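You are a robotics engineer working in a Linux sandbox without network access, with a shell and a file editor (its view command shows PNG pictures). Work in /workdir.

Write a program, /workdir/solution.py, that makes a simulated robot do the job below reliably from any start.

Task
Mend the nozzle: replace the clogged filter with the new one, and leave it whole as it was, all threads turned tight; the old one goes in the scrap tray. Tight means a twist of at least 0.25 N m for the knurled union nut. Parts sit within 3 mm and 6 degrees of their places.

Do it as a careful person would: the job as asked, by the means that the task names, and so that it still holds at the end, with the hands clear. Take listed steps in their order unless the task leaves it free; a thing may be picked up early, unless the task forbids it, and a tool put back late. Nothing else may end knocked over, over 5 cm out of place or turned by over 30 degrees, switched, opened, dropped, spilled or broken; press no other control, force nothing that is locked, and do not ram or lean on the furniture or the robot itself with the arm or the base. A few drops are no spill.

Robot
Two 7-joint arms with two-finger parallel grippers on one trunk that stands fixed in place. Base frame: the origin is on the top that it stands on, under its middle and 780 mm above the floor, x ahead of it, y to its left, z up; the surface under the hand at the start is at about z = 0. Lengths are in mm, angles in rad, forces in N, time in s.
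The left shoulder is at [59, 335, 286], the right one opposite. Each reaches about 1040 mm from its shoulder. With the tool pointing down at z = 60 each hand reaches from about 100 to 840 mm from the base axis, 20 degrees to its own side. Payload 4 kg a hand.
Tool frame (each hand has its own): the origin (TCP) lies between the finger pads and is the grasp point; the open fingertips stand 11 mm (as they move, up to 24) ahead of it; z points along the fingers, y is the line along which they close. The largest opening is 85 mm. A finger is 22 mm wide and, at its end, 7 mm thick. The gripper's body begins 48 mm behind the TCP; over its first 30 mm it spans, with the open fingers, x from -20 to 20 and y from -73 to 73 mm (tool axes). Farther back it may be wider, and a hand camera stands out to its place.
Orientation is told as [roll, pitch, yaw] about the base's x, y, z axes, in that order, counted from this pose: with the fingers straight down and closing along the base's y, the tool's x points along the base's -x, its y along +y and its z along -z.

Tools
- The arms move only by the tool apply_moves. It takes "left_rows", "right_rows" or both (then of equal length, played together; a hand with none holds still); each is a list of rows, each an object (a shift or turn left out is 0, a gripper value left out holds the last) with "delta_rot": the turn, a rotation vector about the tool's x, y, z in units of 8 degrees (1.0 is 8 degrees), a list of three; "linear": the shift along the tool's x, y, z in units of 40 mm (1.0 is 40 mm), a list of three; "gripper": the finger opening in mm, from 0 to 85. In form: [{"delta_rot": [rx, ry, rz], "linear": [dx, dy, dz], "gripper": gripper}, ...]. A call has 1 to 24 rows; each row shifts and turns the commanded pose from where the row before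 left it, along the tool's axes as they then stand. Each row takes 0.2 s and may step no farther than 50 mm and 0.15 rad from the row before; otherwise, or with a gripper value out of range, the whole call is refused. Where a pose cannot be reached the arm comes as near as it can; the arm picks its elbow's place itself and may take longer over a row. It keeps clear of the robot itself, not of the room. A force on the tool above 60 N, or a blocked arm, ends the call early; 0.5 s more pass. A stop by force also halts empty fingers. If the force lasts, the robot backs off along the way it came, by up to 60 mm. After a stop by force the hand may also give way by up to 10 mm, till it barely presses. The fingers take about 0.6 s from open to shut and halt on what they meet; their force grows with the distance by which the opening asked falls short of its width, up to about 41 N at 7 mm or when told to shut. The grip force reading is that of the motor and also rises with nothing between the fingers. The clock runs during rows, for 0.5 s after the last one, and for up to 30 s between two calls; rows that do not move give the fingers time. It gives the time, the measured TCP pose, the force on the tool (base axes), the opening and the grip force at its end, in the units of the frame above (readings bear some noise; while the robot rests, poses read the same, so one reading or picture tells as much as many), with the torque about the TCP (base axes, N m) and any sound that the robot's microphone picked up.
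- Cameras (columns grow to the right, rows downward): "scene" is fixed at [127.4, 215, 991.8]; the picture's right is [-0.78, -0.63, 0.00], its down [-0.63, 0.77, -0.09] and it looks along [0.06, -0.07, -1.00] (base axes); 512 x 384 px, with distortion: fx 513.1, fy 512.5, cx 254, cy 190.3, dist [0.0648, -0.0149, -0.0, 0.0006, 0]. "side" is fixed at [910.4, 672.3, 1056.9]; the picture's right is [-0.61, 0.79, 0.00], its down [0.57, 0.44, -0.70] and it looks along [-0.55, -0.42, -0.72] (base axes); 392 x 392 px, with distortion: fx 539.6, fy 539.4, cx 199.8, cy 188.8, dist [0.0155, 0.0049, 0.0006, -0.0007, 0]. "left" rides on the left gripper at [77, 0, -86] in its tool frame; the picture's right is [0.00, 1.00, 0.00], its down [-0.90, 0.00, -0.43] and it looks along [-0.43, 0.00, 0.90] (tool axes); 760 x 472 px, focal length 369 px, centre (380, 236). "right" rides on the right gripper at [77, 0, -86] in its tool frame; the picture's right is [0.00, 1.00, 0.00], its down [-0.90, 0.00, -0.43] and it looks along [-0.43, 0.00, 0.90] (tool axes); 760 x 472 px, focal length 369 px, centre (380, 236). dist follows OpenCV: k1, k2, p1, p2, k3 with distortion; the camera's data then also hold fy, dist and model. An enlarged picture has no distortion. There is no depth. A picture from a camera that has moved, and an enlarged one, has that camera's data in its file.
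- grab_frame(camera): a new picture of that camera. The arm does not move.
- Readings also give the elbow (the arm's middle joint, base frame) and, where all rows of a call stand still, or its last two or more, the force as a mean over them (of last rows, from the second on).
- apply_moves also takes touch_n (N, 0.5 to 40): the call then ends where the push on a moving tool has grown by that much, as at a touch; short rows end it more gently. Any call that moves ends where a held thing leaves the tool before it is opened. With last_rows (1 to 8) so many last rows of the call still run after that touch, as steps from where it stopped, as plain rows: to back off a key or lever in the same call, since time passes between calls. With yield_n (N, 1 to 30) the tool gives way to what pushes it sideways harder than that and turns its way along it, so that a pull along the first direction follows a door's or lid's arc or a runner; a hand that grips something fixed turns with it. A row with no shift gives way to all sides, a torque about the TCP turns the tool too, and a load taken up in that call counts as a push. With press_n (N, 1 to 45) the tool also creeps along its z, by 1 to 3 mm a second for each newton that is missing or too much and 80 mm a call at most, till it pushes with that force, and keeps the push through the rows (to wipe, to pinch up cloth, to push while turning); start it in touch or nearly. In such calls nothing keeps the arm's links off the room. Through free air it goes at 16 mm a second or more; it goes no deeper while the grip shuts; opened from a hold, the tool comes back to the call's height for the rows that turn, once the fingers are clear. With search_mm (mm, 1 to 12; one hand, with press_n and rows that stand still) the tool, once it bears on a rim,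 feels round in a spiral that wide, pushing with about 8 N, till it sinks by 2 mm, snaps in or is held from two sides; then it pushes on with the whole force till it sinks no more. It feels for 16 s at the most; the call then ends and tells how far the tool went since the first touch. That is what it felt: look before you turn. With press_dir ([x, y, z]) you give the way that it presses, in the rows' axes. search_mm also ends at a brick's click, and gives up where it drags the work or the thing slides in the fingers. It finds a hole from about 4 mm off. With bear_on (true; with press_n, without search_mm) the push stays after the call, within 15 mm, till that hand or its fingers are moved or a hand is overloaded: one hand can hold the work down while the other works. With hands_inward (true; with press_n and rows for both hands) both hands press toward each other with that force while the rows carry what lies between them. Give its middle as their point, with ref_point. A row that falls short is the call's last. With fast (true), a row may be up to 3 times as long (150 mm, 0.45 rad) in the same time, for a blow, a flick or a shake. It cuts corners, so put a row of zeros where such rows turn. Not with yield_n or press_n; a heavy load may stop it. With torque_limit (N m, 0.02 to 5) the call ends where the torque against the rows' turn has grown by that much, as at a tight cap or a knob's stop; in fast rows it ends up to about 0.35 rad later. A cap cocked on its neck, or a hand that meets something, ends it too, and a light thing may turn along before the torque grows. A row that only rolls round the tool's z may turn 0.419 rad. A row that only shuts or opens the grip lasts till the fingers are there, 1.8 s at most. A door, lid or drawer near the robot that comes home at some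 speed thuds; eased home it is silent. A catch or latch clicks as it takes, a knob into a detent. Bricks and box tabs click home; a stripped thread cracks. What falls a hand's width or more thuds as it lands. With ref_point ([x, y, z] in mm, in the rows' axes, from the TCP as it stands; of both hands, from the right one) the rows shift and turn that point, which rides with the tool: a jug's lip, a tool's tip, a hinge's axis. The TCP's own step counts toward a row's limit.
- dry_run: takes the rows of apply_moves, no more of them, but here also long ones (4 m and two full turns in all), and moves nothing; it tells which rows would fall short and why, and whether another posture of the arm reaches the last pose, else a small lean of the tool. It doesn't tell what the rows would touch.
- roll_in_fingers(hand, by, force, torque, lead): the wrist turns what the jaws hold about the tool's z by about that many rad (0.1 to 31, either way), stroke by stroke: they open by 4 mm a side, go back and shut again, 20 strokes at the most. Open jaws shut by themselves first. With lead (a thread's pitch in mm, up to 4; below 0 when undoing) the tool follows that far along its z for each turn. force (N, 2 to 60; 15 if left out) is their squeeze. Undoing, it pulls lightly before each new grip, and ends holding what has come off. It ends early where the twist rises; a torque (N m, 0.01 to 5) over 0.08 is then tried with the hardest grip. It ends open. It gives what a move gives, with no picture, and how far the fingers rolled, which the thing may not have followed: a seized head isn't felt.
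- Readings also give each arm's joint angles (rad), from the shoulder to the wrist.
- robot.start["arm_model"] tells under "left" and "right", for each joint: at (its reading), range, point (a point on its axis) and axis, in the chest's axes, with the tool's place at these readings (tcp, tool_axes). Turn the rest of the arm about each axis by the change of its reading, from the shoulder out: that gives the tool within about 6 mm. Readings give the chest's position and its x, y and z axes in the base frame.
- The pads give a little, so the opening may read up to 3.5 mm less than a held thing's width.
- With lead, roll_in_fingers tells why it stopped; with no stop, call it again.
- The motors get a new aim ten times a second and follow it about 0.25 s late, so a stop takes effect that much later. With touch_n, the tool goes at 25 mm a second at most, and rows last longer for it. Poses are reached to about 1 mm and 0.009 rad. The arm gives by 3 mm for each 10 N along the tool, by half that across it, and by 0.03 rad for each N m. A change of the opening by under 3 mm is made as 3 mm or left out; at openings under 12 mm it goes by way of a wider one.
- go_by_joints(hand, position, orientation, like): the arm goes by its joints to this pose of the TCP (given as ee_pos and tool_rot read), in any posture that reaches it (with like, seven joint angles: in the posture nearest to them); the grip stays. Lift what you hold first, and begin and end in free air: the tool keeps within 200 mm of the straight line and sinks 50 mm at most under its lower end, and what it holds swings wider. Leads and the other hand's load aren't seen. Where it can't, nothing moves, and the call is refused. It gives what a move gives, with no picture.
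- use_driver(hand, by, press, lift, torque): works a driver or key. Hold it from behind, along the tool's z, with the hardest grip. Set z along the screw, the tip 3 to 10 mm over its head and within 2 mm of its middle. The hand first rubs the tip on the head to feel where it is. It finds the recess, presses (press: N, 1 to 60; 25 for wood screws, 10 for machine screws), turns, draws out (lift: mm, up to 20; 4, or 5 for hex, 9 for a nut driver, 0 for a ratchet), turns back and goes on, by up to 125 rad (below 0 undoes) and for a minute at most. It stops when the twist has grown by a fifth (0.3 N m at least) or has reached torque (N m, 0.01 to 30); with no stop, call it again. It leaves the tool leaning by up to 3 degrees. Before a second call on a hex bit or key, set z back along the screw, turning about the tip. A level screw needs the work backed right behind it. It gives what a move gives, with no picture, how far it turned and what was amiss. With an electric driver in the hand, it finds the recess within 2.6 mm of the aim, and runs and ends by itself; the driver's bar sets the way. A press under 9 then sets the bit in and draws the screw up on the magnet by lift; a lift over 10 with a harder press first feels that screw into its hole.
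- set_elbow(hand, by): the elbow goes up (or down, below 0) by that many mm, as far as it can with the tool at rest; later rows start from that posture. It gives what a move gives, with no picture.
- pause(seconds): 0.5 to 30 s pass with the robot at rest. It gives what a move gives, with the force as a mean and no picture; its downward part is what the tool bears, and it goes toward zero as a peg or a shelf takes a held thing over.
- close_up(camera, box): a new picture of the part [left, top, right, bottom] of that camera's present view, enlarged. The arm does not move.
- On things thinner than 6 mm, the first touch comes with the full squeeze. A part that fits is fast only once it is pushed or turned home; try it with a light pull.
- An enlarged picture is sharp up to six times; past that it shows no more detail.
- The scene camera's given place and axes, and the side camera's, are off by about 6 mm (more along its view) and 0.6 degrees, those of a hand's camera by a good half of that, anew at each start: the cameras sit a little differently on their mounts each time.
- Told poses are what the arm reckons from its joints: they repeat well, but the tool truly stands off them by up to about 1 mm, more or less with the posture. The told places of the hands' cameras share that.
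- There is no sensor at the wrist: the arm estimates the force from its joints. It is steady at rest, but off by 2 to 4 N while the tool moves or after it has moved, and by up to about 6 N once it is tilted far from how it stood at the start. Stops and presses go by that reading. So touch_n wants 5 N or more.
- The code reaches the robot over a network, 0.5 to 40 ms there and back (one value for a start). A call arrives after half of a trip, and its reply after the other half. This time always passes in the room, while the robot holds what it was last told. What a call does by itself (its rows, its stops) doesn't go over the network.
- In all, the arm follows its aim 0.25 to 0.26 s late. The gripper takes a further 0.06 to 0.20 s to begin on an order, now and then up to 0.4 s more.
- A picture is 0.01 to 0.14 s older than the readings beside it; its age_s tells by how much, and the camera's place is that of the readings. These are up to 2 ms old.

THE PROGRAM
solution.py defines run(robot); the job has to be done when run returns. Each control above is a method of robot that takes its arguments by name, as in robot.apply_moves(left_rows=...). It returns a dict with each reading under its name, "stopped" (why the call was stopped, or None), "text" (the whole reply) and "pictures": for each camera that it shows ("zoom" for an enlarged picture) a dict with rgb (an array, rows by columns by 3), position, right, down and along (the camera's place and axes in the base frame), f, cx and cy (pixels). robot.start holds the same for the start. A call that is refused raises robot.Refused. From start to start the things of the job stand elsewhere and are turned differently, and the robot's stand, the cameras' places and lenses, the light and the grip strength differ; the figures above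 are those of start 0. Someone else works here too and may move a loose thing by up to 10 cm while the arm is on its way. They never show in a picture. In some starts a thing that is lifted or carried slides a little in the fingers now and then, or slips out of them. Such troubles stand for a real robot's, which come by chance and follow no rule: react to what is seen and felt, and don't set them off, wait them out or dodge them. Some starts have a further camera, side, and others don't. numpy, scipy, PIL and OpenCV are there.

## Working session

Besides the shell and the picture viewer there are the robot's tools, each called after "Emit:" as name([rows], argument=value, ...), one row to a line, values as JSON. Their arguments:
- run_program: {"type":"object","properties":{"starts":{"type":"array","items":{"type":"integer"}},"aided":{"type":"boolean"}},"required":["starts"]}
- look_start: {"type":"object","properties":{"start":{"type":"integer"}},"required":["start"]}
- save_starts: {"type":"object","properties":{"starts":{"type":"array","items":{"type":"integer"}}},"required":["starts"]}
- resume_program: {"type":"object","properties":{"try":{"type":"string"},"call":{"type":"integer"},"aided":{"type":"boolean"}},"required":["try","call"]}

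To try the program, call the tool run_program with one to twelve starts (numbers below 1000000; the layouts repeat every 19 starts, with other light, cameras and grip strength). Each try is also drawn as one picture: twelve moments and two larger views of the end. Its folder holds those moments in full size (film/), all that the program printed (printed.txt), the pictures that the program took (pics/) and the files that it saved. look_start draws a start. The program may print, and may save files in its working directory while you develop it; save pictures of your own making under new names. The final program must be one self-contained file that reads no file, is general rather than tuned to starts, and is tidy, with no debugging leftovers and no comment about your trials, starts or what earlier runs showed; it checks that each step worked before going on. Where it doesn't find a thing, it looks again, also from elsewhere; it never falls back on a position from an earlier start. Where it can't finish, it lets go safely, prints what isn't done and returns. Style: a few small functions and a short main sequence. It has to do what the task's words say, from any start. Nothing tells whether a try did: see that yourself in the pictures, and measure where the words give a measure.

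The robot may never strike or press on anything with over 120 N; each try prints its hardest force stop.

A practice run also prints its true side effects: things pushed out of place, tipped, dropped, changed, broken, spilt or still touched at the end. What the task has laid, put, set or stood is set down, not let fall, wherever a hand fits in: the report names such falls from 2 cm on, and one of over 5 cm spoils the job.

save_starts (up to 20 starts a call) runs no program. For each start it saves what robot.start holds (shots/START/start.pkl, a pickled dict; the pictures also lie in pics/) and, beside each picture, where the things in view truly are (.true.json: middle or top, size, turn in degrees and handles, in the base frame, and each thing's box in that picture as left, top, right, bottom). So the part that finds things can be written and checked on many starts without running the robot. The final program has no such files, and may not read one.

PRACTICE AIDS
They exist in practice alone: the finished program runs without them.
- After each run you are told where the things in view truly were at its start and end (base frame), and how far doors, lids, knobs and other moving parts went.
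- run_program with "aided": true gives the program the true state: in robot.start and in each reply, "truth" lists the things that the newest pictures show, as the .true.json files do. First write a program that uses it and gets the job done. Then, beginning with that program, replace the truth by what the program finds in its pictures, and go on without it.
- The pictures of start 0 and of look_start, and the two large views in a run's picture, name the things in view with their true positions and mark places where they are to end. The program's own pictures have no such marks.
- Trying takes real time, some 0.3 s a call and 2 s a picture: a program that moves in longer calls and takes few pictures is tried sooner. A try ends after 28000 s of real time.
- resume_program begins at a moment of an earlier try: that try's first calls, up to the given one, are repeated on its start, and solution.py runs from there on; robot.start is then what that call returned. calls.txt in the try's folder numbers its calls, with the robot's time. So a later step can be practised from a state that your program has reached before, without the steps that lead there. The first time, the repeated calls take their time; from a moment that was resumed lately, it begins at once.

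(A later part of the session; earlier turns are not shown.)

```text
truly, at the start (base frame, mm): nozzle holder middle [193.0, 190.0, 32.0], turned -133.0 degrees; new filter middle [215.0, 355.0, 27.0], turned -81.0 degrees; nozzle tip middle [193.0, 190.0, 93.0], turned -133.0 degrees; knurled union nut middle [193.0, 190.0, 65.0], turned -133.0 degrees; scrap tray top [335.0, 286.0, 4.0], turned 86.0 degrees; first left bristle tips middle [483.0, -31.0, 148.0], slid to -0.0 (shut 0.0, open 28.0); first near bristle tips middle [464.0, -56.0, 147.0], slid to -0.0 (shut 0.0, open 28.0); first left bristle tuft middle [483.0, -31.0, 116.0], turned to 0.0 degrees (shut 0.0, open 50.0); second left bristle tips middle [517.0, -35.0, 148.0], slid to -0.0 (shut 0.0, open 28.0); second near bristle tips middle [464.0, -88.0, 147.0], slid to -0.0 (shut 0.0, open 28.0); first near bristle tuft middle [464.0, -56.0, 115.0], turned to 0.0 degrees (shut 0.0, open 50.0); second left bristle tuft middle [517.0, -35.0, 116.0], turned to 0.0 degrees (shut 0.0, open 50.0); second near bristle tuft middle [464.0, -88.0, 115.0], turned to -0.0 degrees (shut 0.0, open 50.0); first far bristle tips middle [546.0, -50.0, 148.0], slid to -0.0 (shut 0.0, open 28.0); first far bristle tuft middle [546.0, -50.0, 115.0], turned to -0.0 degrees (shut 0.0, open 50.0); second far bristle tips middle [552.0, -81.0, 148.0], slid to -0.0 (shut 0.0, open 28.0)
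truly, at the end (base frame, mm): nozzle holder middle [193.0, 190.0, 32.0], turned -133.0 degrees; new filter middle [193.0, 191.0, 71.0], turned -81.0 degrees; nozzle tip middle [193.0, 191.0, 93.0], turned -104.0 degrees; knurled union nut middle [193.0, 190.0, 65.0], turned -145.0 degrees; clogged filter middle [334.0, 289.0, 27.0], turned -134.0 degrees; scrap tray top [335.0, 286.0, 4.0], turned 86.0 degrees; air hose middle [439.0, -383.0, 82.0]; finished component middle [401.0, -357.0, 27.0], turned -90.0 degrees; finished component middle [444.0, -357.0, 27.0], turned -91.0 degrees; finished component middle [401.0, -324.0, 27.0], turned -91.0 degrees; finished component middle [358.0, -291.0, 27.0], turned -88.0 degrees; finished component middle [444.0, -291.0, 27.0], turned -88.0 degrees; reject bin middle [360.0, 590.0, 30.0], turned -90.0 degrees; upper front blister tray middle [336.0, -291.0, 26.0], turned -90.0 degrees; finished component middle [401.0, -258.0, 27.0], turned -89.0 degrees; air hose middle [537.0, -412.0, 34.0]
truly, parts that move: first left bristle tips slides from 0 (shut) to 28 (open) mm: -0 at the start, -0 to -0 on the way, -0 at the end; first near bristle tips slides from 0 (shut) to 28 (open) mm: -0 at the start, -0 to -0 on the way, -0 at the end; first left bristle tuft turns from 0 (shut) to 50 (open) degrees: 0 at the start, 0 to 0 on the way, 0 at the end; second left bristle tips slides from 0 (shut) to 28 (open) mm: -0 at the start, -0 to -0 on the way, -0 at the end; second near bristle tips slides from 0 (shut) to 28 (open) mm: -0 at the start, -0 to -0 on the way, -0 at the end; first near bristle tuft turns from 0 (shut) to 50 (open) degrees: 0 at the start, 0 to 0 on the way, 0 at the end; second left bristle tuft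 turns from 0 (shut) to 50 (open) degrees: 0 at the start, 0 to 0 on the way, 0 at the end; second near bristle tuft turns from 0 (shut) to 50 (open) degrees: -0 at the start, -0 to -0 on the way, -0 at the end
The nozzle tip slipped out of the fingers; trying again.
The nozzle tip did not come free; trying again.
The nozzle is mended.

start 81: the program ran to its end; ended at 386 s after 249 calls; force stops 0; side effects: none; picture: runs/020_start81/film.png
truly, at the start (base frame, mm): nozzle holder middle [242.0, 254.0, 32.0], turned -39.0 degrees; new filter middle [211.0, 400.0, 27.0], turned -68.0 degrees; nozzle tip middle [242.0, 254.0, 93.0], turned -39.0 degrees; knurled union nut middle [242.0, 254.0, 65.0], turned -39.0 degrees; scrap tray top [347.0, 408.0, 4.0], turned -83.0 degrees; first near bristle tips middle [464.0, 44.0, 147.0], slid to -0.0 (shut 0.0, open 28.0); second near bristle tips middle [464.0, 12.0, 147.0], slid to -0.0 (shut 0.0, open 28.0); first left bristle tips middle [483.0, 69.0, 148.0], slid to -0.0 (shut 0.0, open 28.0); near nipper jaw middle [507.0, 18.0, 171.0], turned to 7.0 degrees (shut 0.0, open 7.0); far nipper jaw middle [517.0, 18.0, 171.0], turned to 7.0 degrees (shut 0.0, open 7.0); first near bristle tuft middle [464.0, 44.0, 115.0], turned to 0.0 degrees (shut 0.0, open 50.0); second left bristle tips middle [517.0, 65.0, 148.0], slid to -0.0 (shut 0.0, open 28.0); second near bristle tuft middle [464.0, 12.0, 115.0], turned to -0.0 degrees (shut 0.0, open 50.0); first left bristle tuft middle [483.0, 69.0, 116.0], turned to 0.0 degrees (shut 0.0, open 50.0); first far bristle tips middle [546.0, 50.0, 148.0], slid to -0.0 (shut 0.0, open 28.0); second left bristle tuft middle [517.0, 65.0, 116.0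], turned to 0.0 degrees (shut 0.0, open 50.0)
truly, at the end (base frame, mm): nozzle holder middle [242.0, 255.0, 32.0], turned -39.0 degrees; new filter middle [241.0, 255.0, 71.0], turned -143.0 degrees; nozzle tip middle [242.0, 254.0, 93.0], turned -40.0 degrees; knurled union nut middle [242.0, 255.0, 65.0], turned 146.0 degrees; clogged filter middle [348.0, 407.0, 27.0], turned -9.0 degrees; scrap tray top [347.0, 408.0, 4.0], turned -83.0 degrees; air hose middle [439.0, -283.0, 82.0]; pressure knob middle [350.0, -580.0, 112.0], turned to 200.0 degrees (shut 0.0, open 280.0); good bin middle [360.0, 560.0, 30.0], turned -88.0 degrees; finished component middle [401.0, -257.0, 27.0], turned -90.0 degrees; terminal block middle [456.0, -344.0, 7.0], turned -82.0 degrees; finished component middle [444.0, -257.0, 27.0], turned -91.0 degrees; terminal block middle [474.0, -364.0, 7.0], turned -72.0 degrees; reject bin middle [360.0, 690.0, 30.0], turned -90.0 degrees; air hose middle [537.0, -312.0, 34.0]; finished component middle [401.0, -224.0, 27.0], turned -91.0 degrees
truly, parts that move: first near bristle tips slides from 0 (shut) to 28 (open) mm: -0 at the start, -0 to -0 on the way, -0 at the end; second near bristle tips slides from 0 (shut) to 28 (open) mm: -0 at the start, -0 to -0 on the way, -0 at the end; first left bristle tips slides from 0 (shut) to 28 (open) mm: -0 at the start, -0 to -0 on the way, -0 at the end; near nipper jaw turns from 0 (shut) to 7 (open) degrees: 7 at the start, 7 to 7 on the way, 7 at the end; far nipper jaw turns from 0 (shut) to 7 (open) degrees: 7 at the start, 7 to 7 on the way, 7 at the end; first near bristle tuft turns from 0 (shut) to 50 (open) degrees: 0 at the start, 0 to 0 on the way, 0 at the end; second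 left bristle tips slides from 0 (shut) to 28 (open) mm: -0 at the start, -0 to -0 on the way, -0 at the end; second near bristle tuft turns from 0 (shut) to 50 (open) degrees: -0 at the start, -0 to -0 on the way, -0 at the end
The right hand did not get to [244. 255. 152.]; trying again.
The nozzle is mended.

start 82: the program ran to its end; ended at 329 s after 195 calls; force stops 0; side effects: none; picture: runs/020_start82/film.png
truly, at the start (base frame, mm): nozzle holder middle [257.0, 264.0, 32.0], turned -78.0 degrees; new filter middle [183.0, 550.0, 27.0], turned -100.0 degrees; nozzle tip middle [257.0, 264.0, 93.0], turned -78.0 degrees; knurled union nut middle [257.0, 264.0, 65.0], turned -78.0 degrees; scrap tray top [310.0, 520.0, 4.0], turned -73.0 degrees; second near bristle tips middle [414.0, 112.0, 147.0], slid to -0.0 (shut 0.0, open 28.0); near nipper jaw middle [457.0, 118.0, 171.0], turned to 7.0 degrees (shut 0.0, open 7.0); far nipper jaw middle [467.0, 118.0, 171.0], turned to 7.0 degrees (shut 0.0, open 7.0); first near bristle tips middle [414.0, 144.0, 147.0], slid to -0.0 (shut 0.0, open 28.0); second near bristle tuft middle [414.0, 112.0, 115.0], turned to -0.0 degrees (shut 0.0, open 50.0); first left bristle tips middle [433.0, 169.0, 148.0], slid to -0.0 (shut 0.0, open 28.0); first near bristle tuft middle [414.0, 144.0, 115.0], turned to 0.0 degrees (shut 0.0, open 50.0); second left bristle tips middle [467.0, 165.0, 148.0], slid to -0.0 (shut 0.0, open 28.0); second far bristle tips middle [502.0, 119.0, 148.0], slid to -0.0 (shut 0.0, open 28.0); first far bristle tips middle [496.0, 150.0, 148.0], slid to -0.0 (shut 0.0, open 28.0); first left bristle tuft middle [433.0, 169.0, 116.0], turned to 0.0 degrees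 (shut 0.0, open 50.0)
truly, at the end (base frame, mm): nozzle holder middle [257.0, 264.0, 32.0], turned -78.0 degrees; new filter middle [257.0, 265.0, 71.0], turned -170.0 degrees; nozzle tip middle [258.0, 265.0, 93.0], turned -46.0 degrees; knurled union nut middle [257.0, 264.0, 65.0], turned 136.0 degrees; clogged filter middle [310.0, 520.0, 27.0], turned -19.0 degrees; scrap tray top [310.0, 520.0, 4.0], turned -73.0 degrees; pressure knob middle [300.0, -480.0, 112.0], turned to 200.0 degrees (shut 0.0, open 280.0); good bin middle [310.0, 660.0, 30.0], turned -88.0 degrees; air hose middle [389.0, -183.0, 82.0]; orange tray middle [310.0, 520.0, 14.0], turned -73.0 degrees; filter stand middle [183.0, 550.0, 7.0], turned -100.0 degrees; air valve middle [300.0, -603.0, 100.0], turned to 90.0 degrees (shut 0.0, open 90.0); terminal block middle [424.0, -264.0, 7.0], turned -72.0 degrees; terminal block middle [406.0, -244.0, 7.0], turned -82.0 degrees; air hose middle [487.0, -212.0, 34.0]; reject bin middle [310.0, 790.0, 30.0], turned -90.0 degrees
truly, parts that move: second near bristle tips slides from 0 (shut) to 28 (open) mm: -0 at the start, -0 to -0 on the way, -0 at the end; near nipper jaw turns from 0 (shut) to 7 (open) degrees: 7 at the start, 7 to 7 on the way, 7 at the end; far nipper jaw turns from 0 (shut) to 7 (open) degrees: 7 at the start, 7 to 7 on the way, 7 at the end; first near bristle tips slides from 0 (shut) to 28 (open) mm: -0 at the start, -0 to -0 on the way, -0 at the end; second near bristle tuft turns from 0 (shut) to 50 (open) degrees: -0 at the start, -0 to -0 on the way, -0 at the end; first left bristle tips slides from 0 (shut) to 28 (open) mm: -0 at the start, -0 to -0 on the way, -0 at the end; first near bristle tuft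 turns from 0 (shut) to 50 (open) degrees: 0 at the start, 0 to 0 on the way, 0 at the end; second left bristle tips slides from 0 (shut) to 28 (open) mm: -0 at the start, -0 to -0 on the way, -0 at the end
The nozzle is mended.

start 83: the program ran to its end; ended at 329 s after 197 calls; force stops 0; side effects: none; picture: runs/020_start83/film.png
truly, at the start (base frame, mm): nozzle holder middle [234.0, 23.0, 32.0], turned -158.0 degrees; new filter middle [246.0, 237.0, 27.0], turned -106.0 degrees; nozzle tip middle [234.0, 23.0, 93.0], turned -158.0 degrees; knurled union nut middle [234.0, 23.0, 65.0], turned -158.0 degrees; scrap tray top [353.0, 178.0, 4.0], turned -77.0 degrees; first left bristle tips middle [483.0, -131.0, 148.0], slid to -0.0 (shut 0.0, open 28.0); first near bristle tips middle [464.0, -156.0, 147.0], slid to -0.0 (shut 0.0, open 28.0); second near bristle tips middle [464.0, -188.0, 147.0], slid to -0.0 (shut 0.0, open 28.0); second left bristle tips middle [517.0, -135.0, 148.0], slid to -0.0 (shut 0.0, open 28.0); first left bristle tuft middle [483.0, -131.0, 116.0], turned to 0.0 degrees (shut 0.0, open 50.0); first near bristle tuft middle [464.0, -156.0, 115.0], turned to 0.0 degrees (shut 0.0, open 50.0); second near bristle tuft middle [464.0, -188.0, 115.0], turned to -0.0 degrees (shut 0.0, open 50.0); second left bristle tuft middle [517.0, -135.0, 116.0], turned to 0.0 degrees (shut 0.0, open 50.0); first far bristle tips middle [546.0, -150.0, 148.0], slid to -0.0 (shut 0.0, open 28.0); second far bristle tips middle [552.0, -181.0, 148.0], slid to -0.0 (shut 0.0, open 28.0); first far bristle tuft middle [546.0, -150.0, 115.0], turned to -0.0 degrees (shut 0.0, open 50.0)
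truly, at the end (base frame, mm): nozzle holder middle [234.0, 23.0, 32.0], turned -159.0 degrees; new filter middle [234.0, 23.0, 71.0], turned -121.0 degrees; nozzle tip middle [234.0, 22.0, 93.0], turned -100.0 degrees; knurled union nut middle [234.0, 23.0, 65.0], turned 89.0 degrees; clogged filter middle [356.0, 179.0, 27.0], turned -113.0 degrees; scrap tray top [353.0, 178.0, 4.0], turned -77.0 degrees; air hose middle [439.0, -483.0, 82.0]; second near bristle tips middle [464.0, -188.0, 147.0], slid to -0.0 (shut 0.0, open 28.0); near nipper jaw middle [507.0, -182.0, 171.0], turned to 7.0 degrees (shut 0.0, open 7.0); far nipper jaw middle [517.0, -182.0, 171.0], turned to 7.0 degrees (shut 0.0, open 7.0); finished component middle [401.0, -358.0, 27.0], turned -89.0 degrees; second near bristle tuft middle [464.0, -188.0, 115.0], turned to -0.0 degrees (shut 0.0, open 50.0); finished component middle [358.0, -391.0, 27.0], turned -88.0 degrees; finished component middle [401.0, -424.0, 27.0], turned -91.0 degrees; finished component middle [444.0, -390.0, 27.0], turned -88.0 degrees; finished component middle [444.0, -357.0, 27.0], turned -89.0 degrees
truly, parts that move: first left bristle tips slides from 0 (shut) to 28 (open) mm: -0 at the start, -0 to -0 on the way, -0 at the end; first near bristle tips slides from 0 (shut) to 28 (open) mm: -0 at the start, -0 to -0 on the way, -0 at the end; second near bristle tips slides from 0 (shut) to 28 (open) mm: -0 at the start, -0 to -0 on the way, -0 at the end; second left bristle tips slides from 0 (shut) to 28 (open) mm: -0 at the start, -0 to -0 on the way, -0 at the end; first left bristle tuft turns from 0 (shut) to 50 (open) degrees: 0 at the start, 0 to 0 on the way, 0 at the end; first near bristle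 tuft turns from 0 (shut) to 50 (open) degrees: 0 at the start, 0 to 0 on the way, 0 at the end; second near bristle tuft turns from 0 (shut) to 50 (open) degrees: -0 at the start, -0 to -0 on the way, -0 at the end; second left bristle tuft turns from 0 (shut) to 50 (open) degrees: 0 at the start, 0 to 0 on the way, 0 at the end
The nozzle is mended.

start 86: the program ran to its end; ended at 302 s after 184 calls; force stops 0; side effects: none; picture: runs/020_start86/film.png
truly, at the start (base frame, mm): nozzle holder middle [297.0, 432.0, 32.0], turned -67.0 degrees; new filter middle [211.0, 628.0, 27.0], turned -119.0 degrees; nozzle tip middle [297.0, 432.0, 93.0], turned -67.0 degrees; knurled union nut middle [297.0, 432.0, 65.0], turned -67.0 degrees; scrap tray top [357.0, 597.0, 4.0], turned -74.0 degrees; first left bristle tips middle [483.0, 269.0, 148.0], slid to -0.0 (shut 0.0, open 28.0); second left bristle tips middle [517.0, 265.0, 148.0], slid to -0.0 (shut 0.0, open 28.0); first near bristle tips middle [464.0, 244.0, 147.0], slid to -0.0 (shut 0.0, open 28.0); first left bristle tuft middle [483.0, 269.0, 116.0], turned to 0.0 degrees (shut 0.0, open 50.0); second left bristle tuft middle [517.0, 265.0, 116.0], turned to 0.0 degrees (shut 0.0, open 50.0); first near bristle tuft middle [464.0, 244.0, 115.0], turned to 0.0 degrees (shut 0.0, open 50.0); first far bristle tips middle [546.0, 250.0, 148.0], slid to -0.0 (shut 0.0, open 28.0); near nipper jaw middle [507.0, 218.0, 171.0], turned to 7.0 degrees (shut 0.0, open 7.0); second near bristle tips middle [464.0, 212.0, 147.0], slid to -0.0 (shut 0.0, open 28.0); far nipper jaw middle [517.0, 218.0, 171.0], turned to 7.0 degrees (shut 0.0, open 7.0); raw component middle [468.0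, 435.0, 7.0], turned -89.0 degrees
truly, at the end (base frame, mm): nozzle holder middle [297.0, 432.0, 32.0], turned -67.0 degrees; new filter middle [297.0, 432.0, 71.0], turned -152.0 degrees; nozzle tip middle [298.0, 432.0, 93.0], turned -37.0 degrees; knurled union nut middle [297.0, 432.0, 65.0], turned 152.0 degrees; clogged filter middle [356.0, 596.0, 27.0], turned -51.0 degrees; scrap tray top [357.0, 597.0, 4.0], turned -74.0 degrees; pressure knob middle [350.0, -380.0, 112.0], turned to 200.0 degrees (shut 0.0, open 280.0); air valve middle [350.0, -503.0, 100.0], turned to 90.0 degrees (shut 0.0, open 90.0); filter stand middle [211.0, 628.0, 7.0], turned -119.0 degrees; orange tray middle [357.0, 597.0, 14.0], turned -74.0 degrees; good bin middle [360.0, 760.0, 30.0], turned -88.0 degrees; pliers middle [217.0, -382.0, 8.0], turned -86.0 degrees; dusting brush middle [570.0, -500.0, 8.0], turned 5.0 degrees; raw component middle [468.0, 487.0, 7.0], turned -83.0 degrees; air hose middle [439.0, -83.0, 82.0]; ink pad middle [510.0, 645.0, 8.0], turned -90.0 degrees
truly, parts that move: first left bristle tips slides from 0 (shut) to 28 (open) mm: -0 at the start, -0 to -0 on the way, -0 at the end; second left bristle tips slides from 0 (shut) to 28 (open) mm: -0 at the start, -0 to -0 on the way, -0 at the end; first near bristle tips slides from 0 (shut) to 28 (open) mm: -0 at the start, -0 to -0 on the way, -0 at the end; first left bristle tuft turns from 0 (shut) to 50 (open) degrees: 0 at the start, 0 to 0 on the way, 0 at the end; second left bristle tuft turns from 0 (shut) to 50 (open) degrees: 0 at the start, 0 to 0 on the way, 0 at the end; first near bristle tuft turns from 0 (shut) to 50 (open) degrees: 0 at the start, 0 to 0 on the way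, 0 at the end; first far bristle tips slides from 0 (shut) to 28 (open) mm: -0 at the start, -0 to -0 on the way, -0 at the end; near nipper jaw turns from 0 (shut) to 7 (open) degrees: 7 at the start, 7 to 7 on the way, 7 at the end
The nozzle is mended.

start 88: the program ran to its end; ended at 333 s after 197 calls; force stops 0; side effects: none; picture: runs/020_start88/film.png
truly, at the start (base frame, mm): nozzle holder middle [206.0, -68.0, 32.0], turned -136.0 degrees; new filter middle [195.0, 187.0, 27.0], turned -80.0 degrees; nozzle tip middle [206.0, -68.0, 93.0], turned -136.0 degrees; knurled union nut middle [206.0, -68.0, 65.0], turned -136.0 degrees; scrap tray top [292.0, 168.0, 4.0], turned -91.0 degrees; near nipper jaw middle [457.0, -232.0, 171.0], turned to 7.0 degrees (shut 0.0, open 7.0); far nipper jaw middle [467.0, -232.0, 171.0], turned to 7.0 degrees (shut 0.0, open 7.0); first left bristle tips middle [433.0, -181.0, 148.0], slid to -0.0 (shut 0.0, open 28.0); second left bristle tips middle [467.0, -185.0, 148.0], slid to -0.0 (shut 0.0, open 28.0); first near bristle tips middle [414.0, -206.0, 147.0], slid to -0.0 (shut 0.0, open 28.0); first far bristle tips middle [496.0, -200.0, 148.0], slid to -0.0 (shut 0.0, open 28.0); second near bristle tips middle [414.0, -238.0, 147.0], slid to -0.0 (shut 0.0, open 28.0); second far bristle tips middle [502.0, -231.0, 148.0], slid to -0.0 (shut 0.0, open 28.0); first left bristle tuft middle [433.0, -181.0, 116.0], turned to 0.0 degrees (shut 0.0, open 50.0); second left bristle tuft middle [467.0, -185.0, 116.0], turned to 0.0 degrees (shut 0.0, open 50.0); first near bristle tuft middle [414.0, -206.0, 115.0], turned to 0.0 degrees (shut 0.0, open 50.0)
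truly, at the end (base frame, mm): nozzle holder middle [206.0, -68.0, 32.0], turned -136.0 degrees; new filter middle [206.0, -68.0, 71.0], turned -110.0 degrees; nozzle tip middle [205.0, -67.0, 93.0], turned -91.0 degrees; knurled union nut middle [206.0, -68.0, 65.0], turned 101.0 degrees; clogged filter middle [294.0, 170.0, 27.0], turned -106.0 degrees; scrap tray top [292.0, 168.0, 4.0], turned -91.0 degrees; near nipper jaw middle [457.0, -232.0, 171.0], turned to 7.0 degrees (shut 0.0, open 7.0); far nipper jaw middle [467.0, -232.0, 171.0], turned to 7.0 degrees (shut 0.0, open 7.0); second near bristle tips middle [414.0, -238.0, 147.0], slid to -0.0 (shut 0.0, open 28.0); first near bristle tips middle [414.0, -206.0, 147.0], slid to -0.0 (shut 0.0, open 28.0); second near bristle tuft middle [414.0, -238.0, 115.0], turned to -0.0 degrees (shut 0.0, open 50.0); second far bristle tips middle [502.0, -231.0, 148.0], slid to -0.0 (shut 0.0, open 28.0); first left bristle tips middle [433.0, -181.0, 148.0], slid to -0.0 (shut 0.0, open 28.0); first near bristle tuft middle [414.0, -206.0, 115.0], turned to 0.0 degrees (shut 0.0, open 50.0); first far bristle tips middle [496.0, -200.0, 148.0], slid to -0.0 (shut 0.0, open 28.0); second left bristle tips middle [467.0, -185.0, 148.0], slid to -0.0 (shut 0.0, open 28.0)
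truly, parts that move: near nipper jaw turns from 0 (shut) to 7 (open) degrees: 7 at the start, 7 to 7 on the way, 7 at the end; far nipper jaw turns from 0 (shut) to 7 (open) degrees: 7 at the start, 7 to 7 on the way, 7 at the end; first left bristle tips slides from 0 (shut) to 28 (open) mm: -0 at the start, -0 to -0 on the way, -0 at the end; second left bristle tips slides from 0 (shut) to 28 (open) mm: -0 at the start, -0 to -0 on the way, -0 at the end; first near bristle tips slides from 0 (shut) to 28 (open) mm: -0 at the start, -0 to -0 on the way, -0 at the end; first far bristle tips slides from 0 (shut) to 28 (open) mm: -0 at the start, -0 to -0 on the way, -0 at the end; second near bristle tips slides from 0 (shut) to 28 (open) mm: -0 at the start, -0 to -0 on the way, -0 at the end; second far bristle tips slides from 0 (shut) to 28 (open) mm: -0 at the start, -0 to -0 on the way, -0 at the end
The nozzle is mended.

start 90: the program ran to its end; ended at 384 s after 265 calls; force stops 0; side effects: none; picture: runs/020_start90/film.png
truly, at the start (base frame, mm): nozzle holder middle [188.0, 295.0, 32.0], turned -114.0 degrees; new filter middle [229.0, 422.0, 27.0], turned -86.0 degrees; nozzle tip middle [188.0, 295.0, 93.0], turned -114.0 degrees; knurled union nut middle [188.0, 295.0, 65.0], turned -114.0 degrees; scrap tray top [334.0, 368.0, 4.0], turned 76.0 degrees; first near bristle tips middle [464.0, 44.0, 147.0], slid to -0.0 (shut 0.0, open 28.0); second near bristle tips middle [464.0, 12.0, 147.0], slid to -0.0 (shut 0.0, open 28.0); first left bristle tips middle [483.0, 69.0, 148.0], slid to -0.0 (shut 0.0, open 28.0); near nipper jaw middle [507.0, 18.0, 171.0], turned to 7.0 degrees (shut 0.0, open 7.0);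 first near bristle tuft middle [464.0, 44.0, 115.0], turned to 0.0 degrees (shut 0.0, open 50.0); far nipper jaw middle [517.0, 18.0, 171.0], turned to 7.0 degrees (shut 0.0, open 7.0); second near bristle tuft middle [464.0, 12.0, 115.0], turned to -0.0 degrees (shut 0.0, open 50.0); first left bristle tuft middle [483.0, 69.0, 116.0], turned to 0.0 degrees (shut 0.0, open 50.0); second left bristle tips middle [517.0, 65.0, 148.0], slid to -0.0 (shut 0.0, open 28.0); first far bristle tips middle [546.0, 50.0, 148.0], slid to -0.0 (shut 0.0, open 28.0); second far bristle tips middle [552.0, 19.0, 148.0], slid to -0.0 (shut 0.0, open 28.0)
truly, at the end (base frame, mm): nozzle holder middle [188.0, 295.0, 32.0], turned -114.0 degrees; new filter middle [188.0, 295.0, 71.0], turned -56.0 degrees; nozzle tip middle [189.0, 295.0, 93.0], turned 156.0 degrees; knurled union nut middle [188.0, 295.0, 65.0], turned -38.0 degrees; clogged filter middle [335.0, 368.0, 27.0], turned -129.0 degrees; scrap tray top [334.0, 368.0, 4.0], turned 76.0 degrees; air hose middle [439.0, -283.0, 82.0]; good bin middle [360.0, 560.0, 30.0], turned -88.0 degrees; finished component middle [401.0, -257.0, 27.0], turned -90.0 degrees; terminal block middle [456.0, -344.0, 7.0], turned -82.0 degrees; terminal block middle [474.0, -364.0, 7.0], turned -72.0 degrees; finished component middle [444.0, -257.0, 27.0], turned -91.0 degrees; reject bin middle [360.0, 690.0, 30.0], turned -90.0 degrees; air hose middle [537.0, -312.0, 34.0]; finished component middle [401.0, -224.0, 27.0], turned -91.0 degrees; finished component middle [498.0, -292.0, 3.0], turned -88.0 degrees
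truly, parts that move: first near bristle tips slides from 0 (shut) to 28 (open) mm: -0 at the start, -0 to -0 on the way, -0 at the end; second near bristle tips slides from 0 (shut) to 28 (open) mm: -0 at the start, -0 to -0 on the way, -0 at the end; first left bristle tips slides from 0 (shut) to 28 (open) mm: -0 at the start, -0 to -0 on the way, -0 at the end; near nipper jaw turns from 0 (shut) to 7 (open) degrees: 7 at the start, 7 to 7 on the way, 7 at the end; first near bristle tuft turns from 0 (shut) to 50 (open) degrees: 0 at the start, 0 to 0 on the way, 0 at the end; far nipper jaw turns from 0 (shut) to 7 (open) degrees: 7 at the start, 7 to 7 on the way, 7 at the end; second near bristle tuft turns from 0 (shut) to 50 (open) degrees: -0 at the start, -0 to -0 on the way, -0 at the end; first left bristle tuft turns from 0 (shut) to 50 (open) degrees: 0 at the start, 0 to 0 on the way, 0 at the end
The nozzle is mended.

start 93: the program ran to its end; ended at 393 s after 224 calls; force stops 0; side effects: none; picture: runs/020_start93/film.png
truly, at the start (base frame, mm): nozzle holder middle [240.0, 375.0, 32.0], turned -59.0 degrees; new filter middle [213.0, 514.0, 27.0], turned -119.0 degrees; nozzle tip middle [240.0, 375.0, 93.0], turned -59.0 degrees; knurled union nut middle [240.0, 375.0, 65.0], turned -59.0 degrees; scrap tray top [331.0, 530.0, 4.0], turned 104.0 degrees; second near bristle tips middle [464.0, 112.0, 147.0], slid to -0.0 (shut 0.0, open 28.0); near nipper jaw middle [507.0, 118.0, 171.0], turned to 7.0 degrees (shut 0.0, open 7.0); first near bristle tips middle [464.0, 144.0, 147.0], slid to -0.0 (shut 0.0, open 28.0); far nipper jaw middle [517.0, 118.0, 171.0], turned to 7.0 degrees (shut 0.0, open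 7.0); first left bristle tips middle [483.0, 169.0, 148.0], slid to -0.0 (shut 0.0, open 28.0); second near bristle tuft middle [464.0, 112.0, 115.0], turned to -0.0 degrees (shut 0.0, open 50.0); first near bristle tuft middle [464.0, 144.0, 115.0], turned to 0.0 degrees (shut 0.0, open 50.0); second left bristle tips middle [517.0, 165.0, 148.0], slid to -0.0 (shut 0.0, open 28.0); first left bristle tuft middle [483.0, 169.0, 116.0], turned to 0.0 degrees (shut 0.0, open 50.0); second far bristle tips middle [552.0, 119.0, 148.0], slid to -0.0 (shut 0.0, open 28.0); first far bristle tips middle [546.0, 150.0, 148.0], slid to -0.0 (shut 0.0, open 28.0)
truly, at the end (base frame, mm): nozzle holder middle [240.0, 375.0, 32.0], turned -60.0 degrees; new filter middle [240.0, 375.0, 71.0], turned -136.0 degrees; nozzle tip middle [240.0, 374.0, 93.0], turned -60.0 degrees; knurled union nut middle [240.0, 375.0, 65.0], turned 120.0 degrees; clogged filter middle [332.0, 531.0, 27.0], turned -43.0 degrees; scrap tray top [331.0, 530.0, 4.0], turned 104.0 degrees; pressure knob middle [350.0, -480.0, 112.0], turned to 200.0 degrees (shut 0.0, open 280.0); air hose middle [439.0, -183.0, 82.0]; good bin middle [360.0, 660.0, 30.0], turned -88.0 degrees; air valve middle [350.0, -603.0, 100.0], turned to 90.0 degrees (shut 0.0, open 90.0); orange tray middle [331.0, 530.0, 14.0], turned 104.0 degrees; filter stand middle [213.0, 514.0, 7.0], turned -119.0 degrees; terminal block middle [474.0, -264.0, 7.0], turned -72.0 degrees; air hose middle [537.0, -212.0, 34.0]; reject bin middle [360.0, 790.0, 30.0], turned -90.0 degrees; hex key middle [225.0, -290.0, 3.0], turned -75.0 degrees
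truly, parts that move: second near bristle tips slides from 0 (shut) to 28 (open) mm: -0 at the start, -0 to -0 on the way, -0 at the end; near nipper jaw turns from 0 (shut) to 7 (open) degrees: 7 at the start, 7 to 7 on the way, 7 at the end; first near bristle tips slides from 0 (shut) to 28 (open) mm: -0 at the start, -0 to -0 on the way, -0 at the end; far nipper jaw turns from 0 (shut) to 7 (open) degrees: 7 at the start, 7 to 7 on the way, 7 at the end; first left bristle tips slides from 0 (shut) to 28 (open) mm: -0 at the start, -0 to -0 on the way, -0 at the end; second near bristle tuft turns from 0 (shut) to 50 (open) degrees: -0 at the start, -0 to -0 on the way, -0 at the end; first near bristle tuft turns from 0 (shut) to 50 (open) degrees: 0 at the start, 0 to 0 on the way, 0 at the end; second left bristle tips slides from 0 (shut) to 28 (open) mm: -0 at the start, -0 to -0 on the way, -0 at the end
The nozzle is mended.

start 94: the program ran to its end; ended at 308 s after 189 calls; force stops 0; side effects: none; picture: runs/020_start94/film.png
truly, at the start (base frame, mm): nozzle holder middle [183.0, 210.0, 32.0], turned -123.0 degrees; new filter middle [198.0, 342.0, 27.0], turned -118.0 degrees; nozzle tip middle [183.0, 210.0, 93.0], turned -123.0 degrees; knurled union nut middle [183.0, 210.0, 65.0], turned -123.0 degrees; scrap tray top [300.0, 367.0, 4.0], turned -87.0 degrees; first near bristle tips middle [414.0, -6.0, 147.0], slid to -0.0 (shut 0.0, open 28.0); near nipper jaw middle [457.0, -32.0, 171.0], turned to 7.0 degrees (shut 0.0, open 7.0); first left bristle tips middle [433.0, 19.0, 148.0], slid to -0.0 (shut 0.0, open 28.0); second near bristle tips middle [414.0, -38.0, 147.0], slid to -0.0 (shut 0.0, open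 28.0); far nipper jaw middle [467.0, -32.0, 171.0], turned to 7.0 degrees (shut 0.0, open 7.0); second left bristle tips middle [467.0, 15.0, 148.0], slid to -0.0 (shut 0.0, open 28.0); first near bristle tuft middle [414.0, -6.0, 115.0], turned to 0.0 degrees (shut 0.0, open 50.0); first left bristle tuft middle [433.0, 19.0, 116.0], turned to 0.0 degrees (shut 0.0, open 50.0); second near bristle tuft middle [414.0, -38.0, 115.0], turned to -0.0 degrees (shut 0.0, open 50.0); first far bristle tips middle [496.0, 0.0, 148.0], slid to -0.0 (shut 0.0, open 28.0); second far bristle tips middle [502.0, -31.0, 148.0], slid to -0.0 (shut 0.0, open 28.0)
truly, at the end (base frame, mm): nozzle holder middle [183.0, 208.0, 32.0], turned -126.0 degrees; new filter middle [183.0, 209.0, 71.0], turned -121.0 degrees; nozzle tip middle [183.0, 209.0, 93.0], turned -125.0 degrees; knurled union nut middle [183.0, 208.0, 65.0], turned 62.0 degrees; clogged filter middle [302.0, 368.0, 27.0], turned -153.0 degrees; scrap tray top [300.0, 367.0, 4.0], turned -87.0 degrees; air hose middle [389.0, -333.0, 82.0]; air hose middle [487.0, -362.0, 34.0]; finished component middle [394.0, -307.0, 27.0], turned -91.0 degrees; reject bin middle [310.0, 640.0, 30.0], turned -90.0 degrees; finished component middle [351.0, -307.0, 27.0], turned -90.0 degrees; terminal block middle [406.0, -394.0, 7.0], turned -82.0 degrees; good bin middle [310.0, 510.0, 30.0], turned -88.0 degrees; terminal block middle [424.0, -414.0, 7.0], turned -72.0 degrees; finished component middle [351.0, -274.0, 27.0], turned -91.0 degrees; finished component middle [448.0, -342.0, 3.0], turned -88.0 degrees
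truly, parts that move: first near bristle tips slides from 0 (shut) to 28 (open) mm: -0 at the start, -0 to -0 on the way, -0 at the end; near nipper jaw turns from 0 (shut) to 7 (open) degrees: 7 at the start, 7 to 7 on the way, 7 at the end; first left bristle tips slides from 0 (shut) to 28 (open) mm: -0 at the start, -0 to -0 on the way, -0 at the end; second near bristle tips slides from 0 (shut) to 28 (open) mm: -0 at the start, -0 to -0 on the way, -0 at the end; far nipper jaw turns from 0 (shut) to 7 (open) degrees: 7 at the start, 7 to 7 on the way, 7 at the end; second left bristle tips slides from 0 (shut) to 28 (open) mm: -0 at the start, -0 to -0 on the way, -0 at the end; first near bristle tuft turns from 0 (shut) to 50 (open) degrees: 0 at the start, 0 to 0 on the way, 0 at the end; first left bristle tuft turns from 0 (shut) to 50 (open) degrees: 0 at the start, 0 to 0 on the way, 0 at the end
The nozzle is mended.
```

```bash
cd /workdir && python dev/summ.py 020 | cut -c1-300; for s in 77 81; do echo == $s; n=$(grep -n "PRINT The right hand" runs/020_start$s/log.txt | head -1 | cut -d: -f1); sed -n "$((n-14)),$((n+8))p" runs/020_start$s/log.txt | cut -c1-260; done; grep -o "old \[[^;]*" runs/020_start77/log.txt | tail -2
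```

```text
020_start77 t397.0 sight:0.72 measure:0.60 shows_s:0.68 fit_hel:0.70 ['res 0.34', 'r 8.00', 'res 0.48', 'l 0.00'] Tz [[0.15, 0.16, 0.16, 0.11, 0.19], [0.1, 0.74]] {'right hand out of reach, approached as far as the arm can: row  (row :': 2}
      ['right hand did not get to [256. 266. 152.]', 'nozzle is mended.']
020_start78 t317.1 sight:0.64 measure:0.58 shows_s:0.70 fit_hel:0.71 ['m-6', 'res 0.41', 'l 7.72', 'res 0.41', 'r 0.00'] Tz [[0.27, 0.92]] 
020_start79 t307.6 sight:0.67 measure:0.58 shows_s:0.78 fit_hel:0.42 ['res 0.25', 'r 7.70', 'r 0.45'] Tz [[-0.31, 1.01]] 
020_start80 t365.9 sight:0.63 measure:0.50 shows_s:0.67 fit_hel:0.63 ['res 0.41', 'r 7.94', 'r 7.75', 'r 7.71', 'r 0.61'] Tz [[-0.37, 0.32]] 
      ['nozzle tip slipped out of the fingers', 'nozzle tip did not come free', 'nozzle is mended.']
020_start81 t386.4 sight:0.71 measure:0.55 shows_s:0.59 fit_hel:0.64 ['res 0.34', 'r 7.89', 'res 0.48', 'l 0.00'] Tz [[-0.2, 0.47]] {'right hand out of reach, approached as far as the arm can: row  (row :': 2}
      ['right hand did not get to [244. 255. 152.]', 'nozzle is mended.']
020_start82 t329.0 sight:0.63 measure:0.54 shows_s:0.71 fit_hel:0.66 ['res 0.30', 'r 7.50', 'res 0.44', 'r 0.07'] Tz [[0.02, 0.21, 0.07, 0.42]] 
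020_start83 t329.4 sight:0.62 measure:0.56 shows_s:0.62 fit_hel:0.60 ['res 0.43', 'l 7.88', 'res 0.48', 'r 0.00'] Tz [[0.04, 0.58]] 
020_start86 t301.5 sight:0.72 measure:0.59 shows_s:0.76 fit_hel:0.70 ['res 0.52', 'l 7.68', 'l 0.18'] Tz [[-0.27, 0.59]] 
020_start88 t332.7 sight:0.65 measure:0.57 shows_s:0.77 fit_hel:0.69 ['res 0.53', 'l 7.74', 'res 0.42', 'r 0.65'] Tz [[-0.22, 0.33]] 
020_start90 t383.6 sight:0.63 measure:0.54 shows_s:0.78 fit_hel:0.68 ['res 0.24', 'r 7.36', 'r 0.00'] Tz [[-0.35, 0.53]] 
020_start93 t393.1 sight:0.70 measure:0.54 shows_s:0.73 fit_hel:0.66 ['res 0.46', 'l 7.44', 'l 0.00'] Tz [[-0.4, 0.67]] 
020_start94 t308.3 sight:0.64 measure:0.51 shows_s:0.66 fit_hel:0.64 ['res 0.34', 'r 8.00', 'r 0.17'] Tz [[0.1, 0.7]] 
== 77
  FIT sight n13 share 0.79 at [252.86 266.01  -0.58] yaw 106.9 tilt 0.3 moved [-0.29 -0.13 -0.58]
  FIT shows_seated n1 share 0.70 at [253.24 266.17  63.37] yaw 106.9 tilt 0.3 moved [ 0.39  0.16 -0.05]
>> turn_nut [''] 
>> plan_strokes ['', ''] 
  t245.7 l p[271.5 596.  299.5] h1.19 l0.006 o70.3 F[-1.6, 1.2, 0.7] Tz-0.05 q3 0.414 q7 -0.227  
  DRY right [0 0 0 0 0 0 0 0 0 0 0 0 0 0 0 0 0] [252.86 266.01  82.  ]
  DRY right [0 0 0 0 0 0 0 0 0 0 0 0 0 0 0 0 0] [252.18 266.63  81.96]
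  DRY right [0 0 0 0 0 0 0 0 0 0 0 0 0 0 0 0 0] [253.53 265.4   81.96]
  DRY right [0 0 0 0 0 0 0 0 0 0 0 0 0 0 0 0 0] [251.51 267.25  81.84]
  DRY right [0 0 0 0 0 0 0 0 0 0 0 0 0 0 0 0 0] [254.2  264.78  81.84]
<< plan_strokes right (np.float64(-0.2617993877991494), np.float64(0.007954954631421929), np.float64(3.2579549546314217)) rise 8.00
>> calibrate [] 
  t250.1 r p[321.1 -39.8 222.4] h1.54 l0.138 o65.5 F[-2.0, -1.6, -1.4] Tz-0.04 q3 1.639 q7 -0.002 ['right hand out of reach, approached as far as the arm can: row 15 (row 15: joint 1 at its end (1 is at the sho'] 
  t250.8 r p[327.5 -36.6 220.8] h1.57 l0.139 o65.5 F[-2.7, -1.6, -1.8] Tz0.01 q3 1.639 q7 0.03 ['right hand out of reach, approached as far as the arm can: row 1 (row 1: joint 1 at its end (1 is at the shoul'] 
PRINT The right hand did not get to [256. 266. 152.]; trying again.
>> turn_nut [''] 
>> plan_strokes ['', ''] 
  DRY right [0 0 0 0 0 0 0 0 0 0 0 0 0 0 0 0 0] [252.86 266.01  82.  ]
  DRY right [0 0 0 0 0 0 0 0 0 0 0 0 0 0 0 0 0] [252.18 266.63  81.96]
  DRY right [0 0 0 0 0 0 0 0 0 0 0 0 0 0 0 0 0] [253.53 265.4   81.96]
  DRY right [0 0 0 0 0 0 0 0 0 0 0 0 0 0 0 0 0] [251.51 267.25  81.84]
  DRY right [0 0 0 0 0 0 0 0 0 0 0 0 0 0 0 0 0] [254.2  264.78  81.84]
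  DRY right [0 0 0 0 0 0 0 0 0 0 0 0 0 0] [250.14 265.99  81.64]
== 81
  FIT sight n13 share 0.74 at [241.25 254.21  -0.24] yaw 140.0 tilt 0.2 moved [-0.07  0.63 -0.24]
  FIT shows_seated n1 share 0.73 at [241.53 253.93  63.72] yaw 140.0 tilt 0.2 moved [ 0.28 -0.28 -0.04]
>> turn_nut [''] 
>> plan_strokes ['', ''] 
  t241.9 l p[271.1 596.1 300. ] h0.91 l0.006 o70.0 F[-0.1, -1.0, 0.0] Tz-0.04 q3 0.785 q7 0.082  
  DRY right [0 0 0 0 0 0 0 0 0 0 0 0 0 0 0 0 0] [241.25 254.21  82.  ]
  DRY right [0 0 0 0 0 0 0 0 0 0 0 0 0 0 0 0 0] [240.57 254.82  81.96]
  DRY right [0 0 0 0 0 0 0 0 0 0 0 0 0 0 0 0 0] [241.94 253.6   81.96]
  DRY right [0 0 0 0 0 0 0 0 0 0 0 0 0 0 0 0 0] [239.9  255.42  81.84]
  DRY right [0 0 0 0 0 0 0 0 0 0 0 0 0 0 0 0 0] [242.61 252.99  81.84]
<< plan_strokes right (np.float64(-0.2617993877991494), np.float64(0.019800333217620203), np.float64(3.26980033321762)) rise 7.89
>> calibrate [] 
  t246.4 r p[315.2 -36.9 218.8] h1.65 l0.138 o65.9 F[1.7, -0.4, -1.0] Tz-0.06 q3 1.667 q7 0.117 ['right hand out of reach, approached as far as the arm can: row 16 (row 16: joint 1 at its end (1 is at the sho'] 
  t247.1 r p[321.2 -33.9 216.3] h1.69 l0.141 o65.9 F[3.2, 1.1, -1.1] Tz0.01 q3 1.637 q7 0.134 ['right hand out of reach, approached as far as the arm can: row 1 (row 1: joint 1 at its end (1 is at the shoul'] 
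PRINT The right hand did not get to [244. 255. 152.]; trying again.
>> turn_nut [''] 
>> plan_strokes ['', ''] 
  DRY right [0 0 0 0 0 0 0 0 0 0 0 0 0 0 0 0 0] [241.25 254.21  82.  ]
  DRY right [0 0 0 0 0 0 0 0 0 0 0 0 0 0 0 0 0] [240.57 254.82  81.96]
  DRY right [0 0 0 0 0 0 0 0 0 0 0 0 0 0 0 0 0] [241.94 253.6   81.96]
  DRY right [0 0 0 0 0 0 0 0 0 0 0 0 0 0 0 0 0] [239.9  255.42  81.84]
  DRY right [0 0 0 0 0 0 0 0 0 0 0 0 0 0 0 0 0] [242.61 252.99  81.84]
  DRY right [0 0 0 0 0 0 0 0 0 0 0 0 0 0] [238.54 254.15  81.64]
old [354, 422, 61] y-43 t0
old [354, 422, 27] y-43 t0
```

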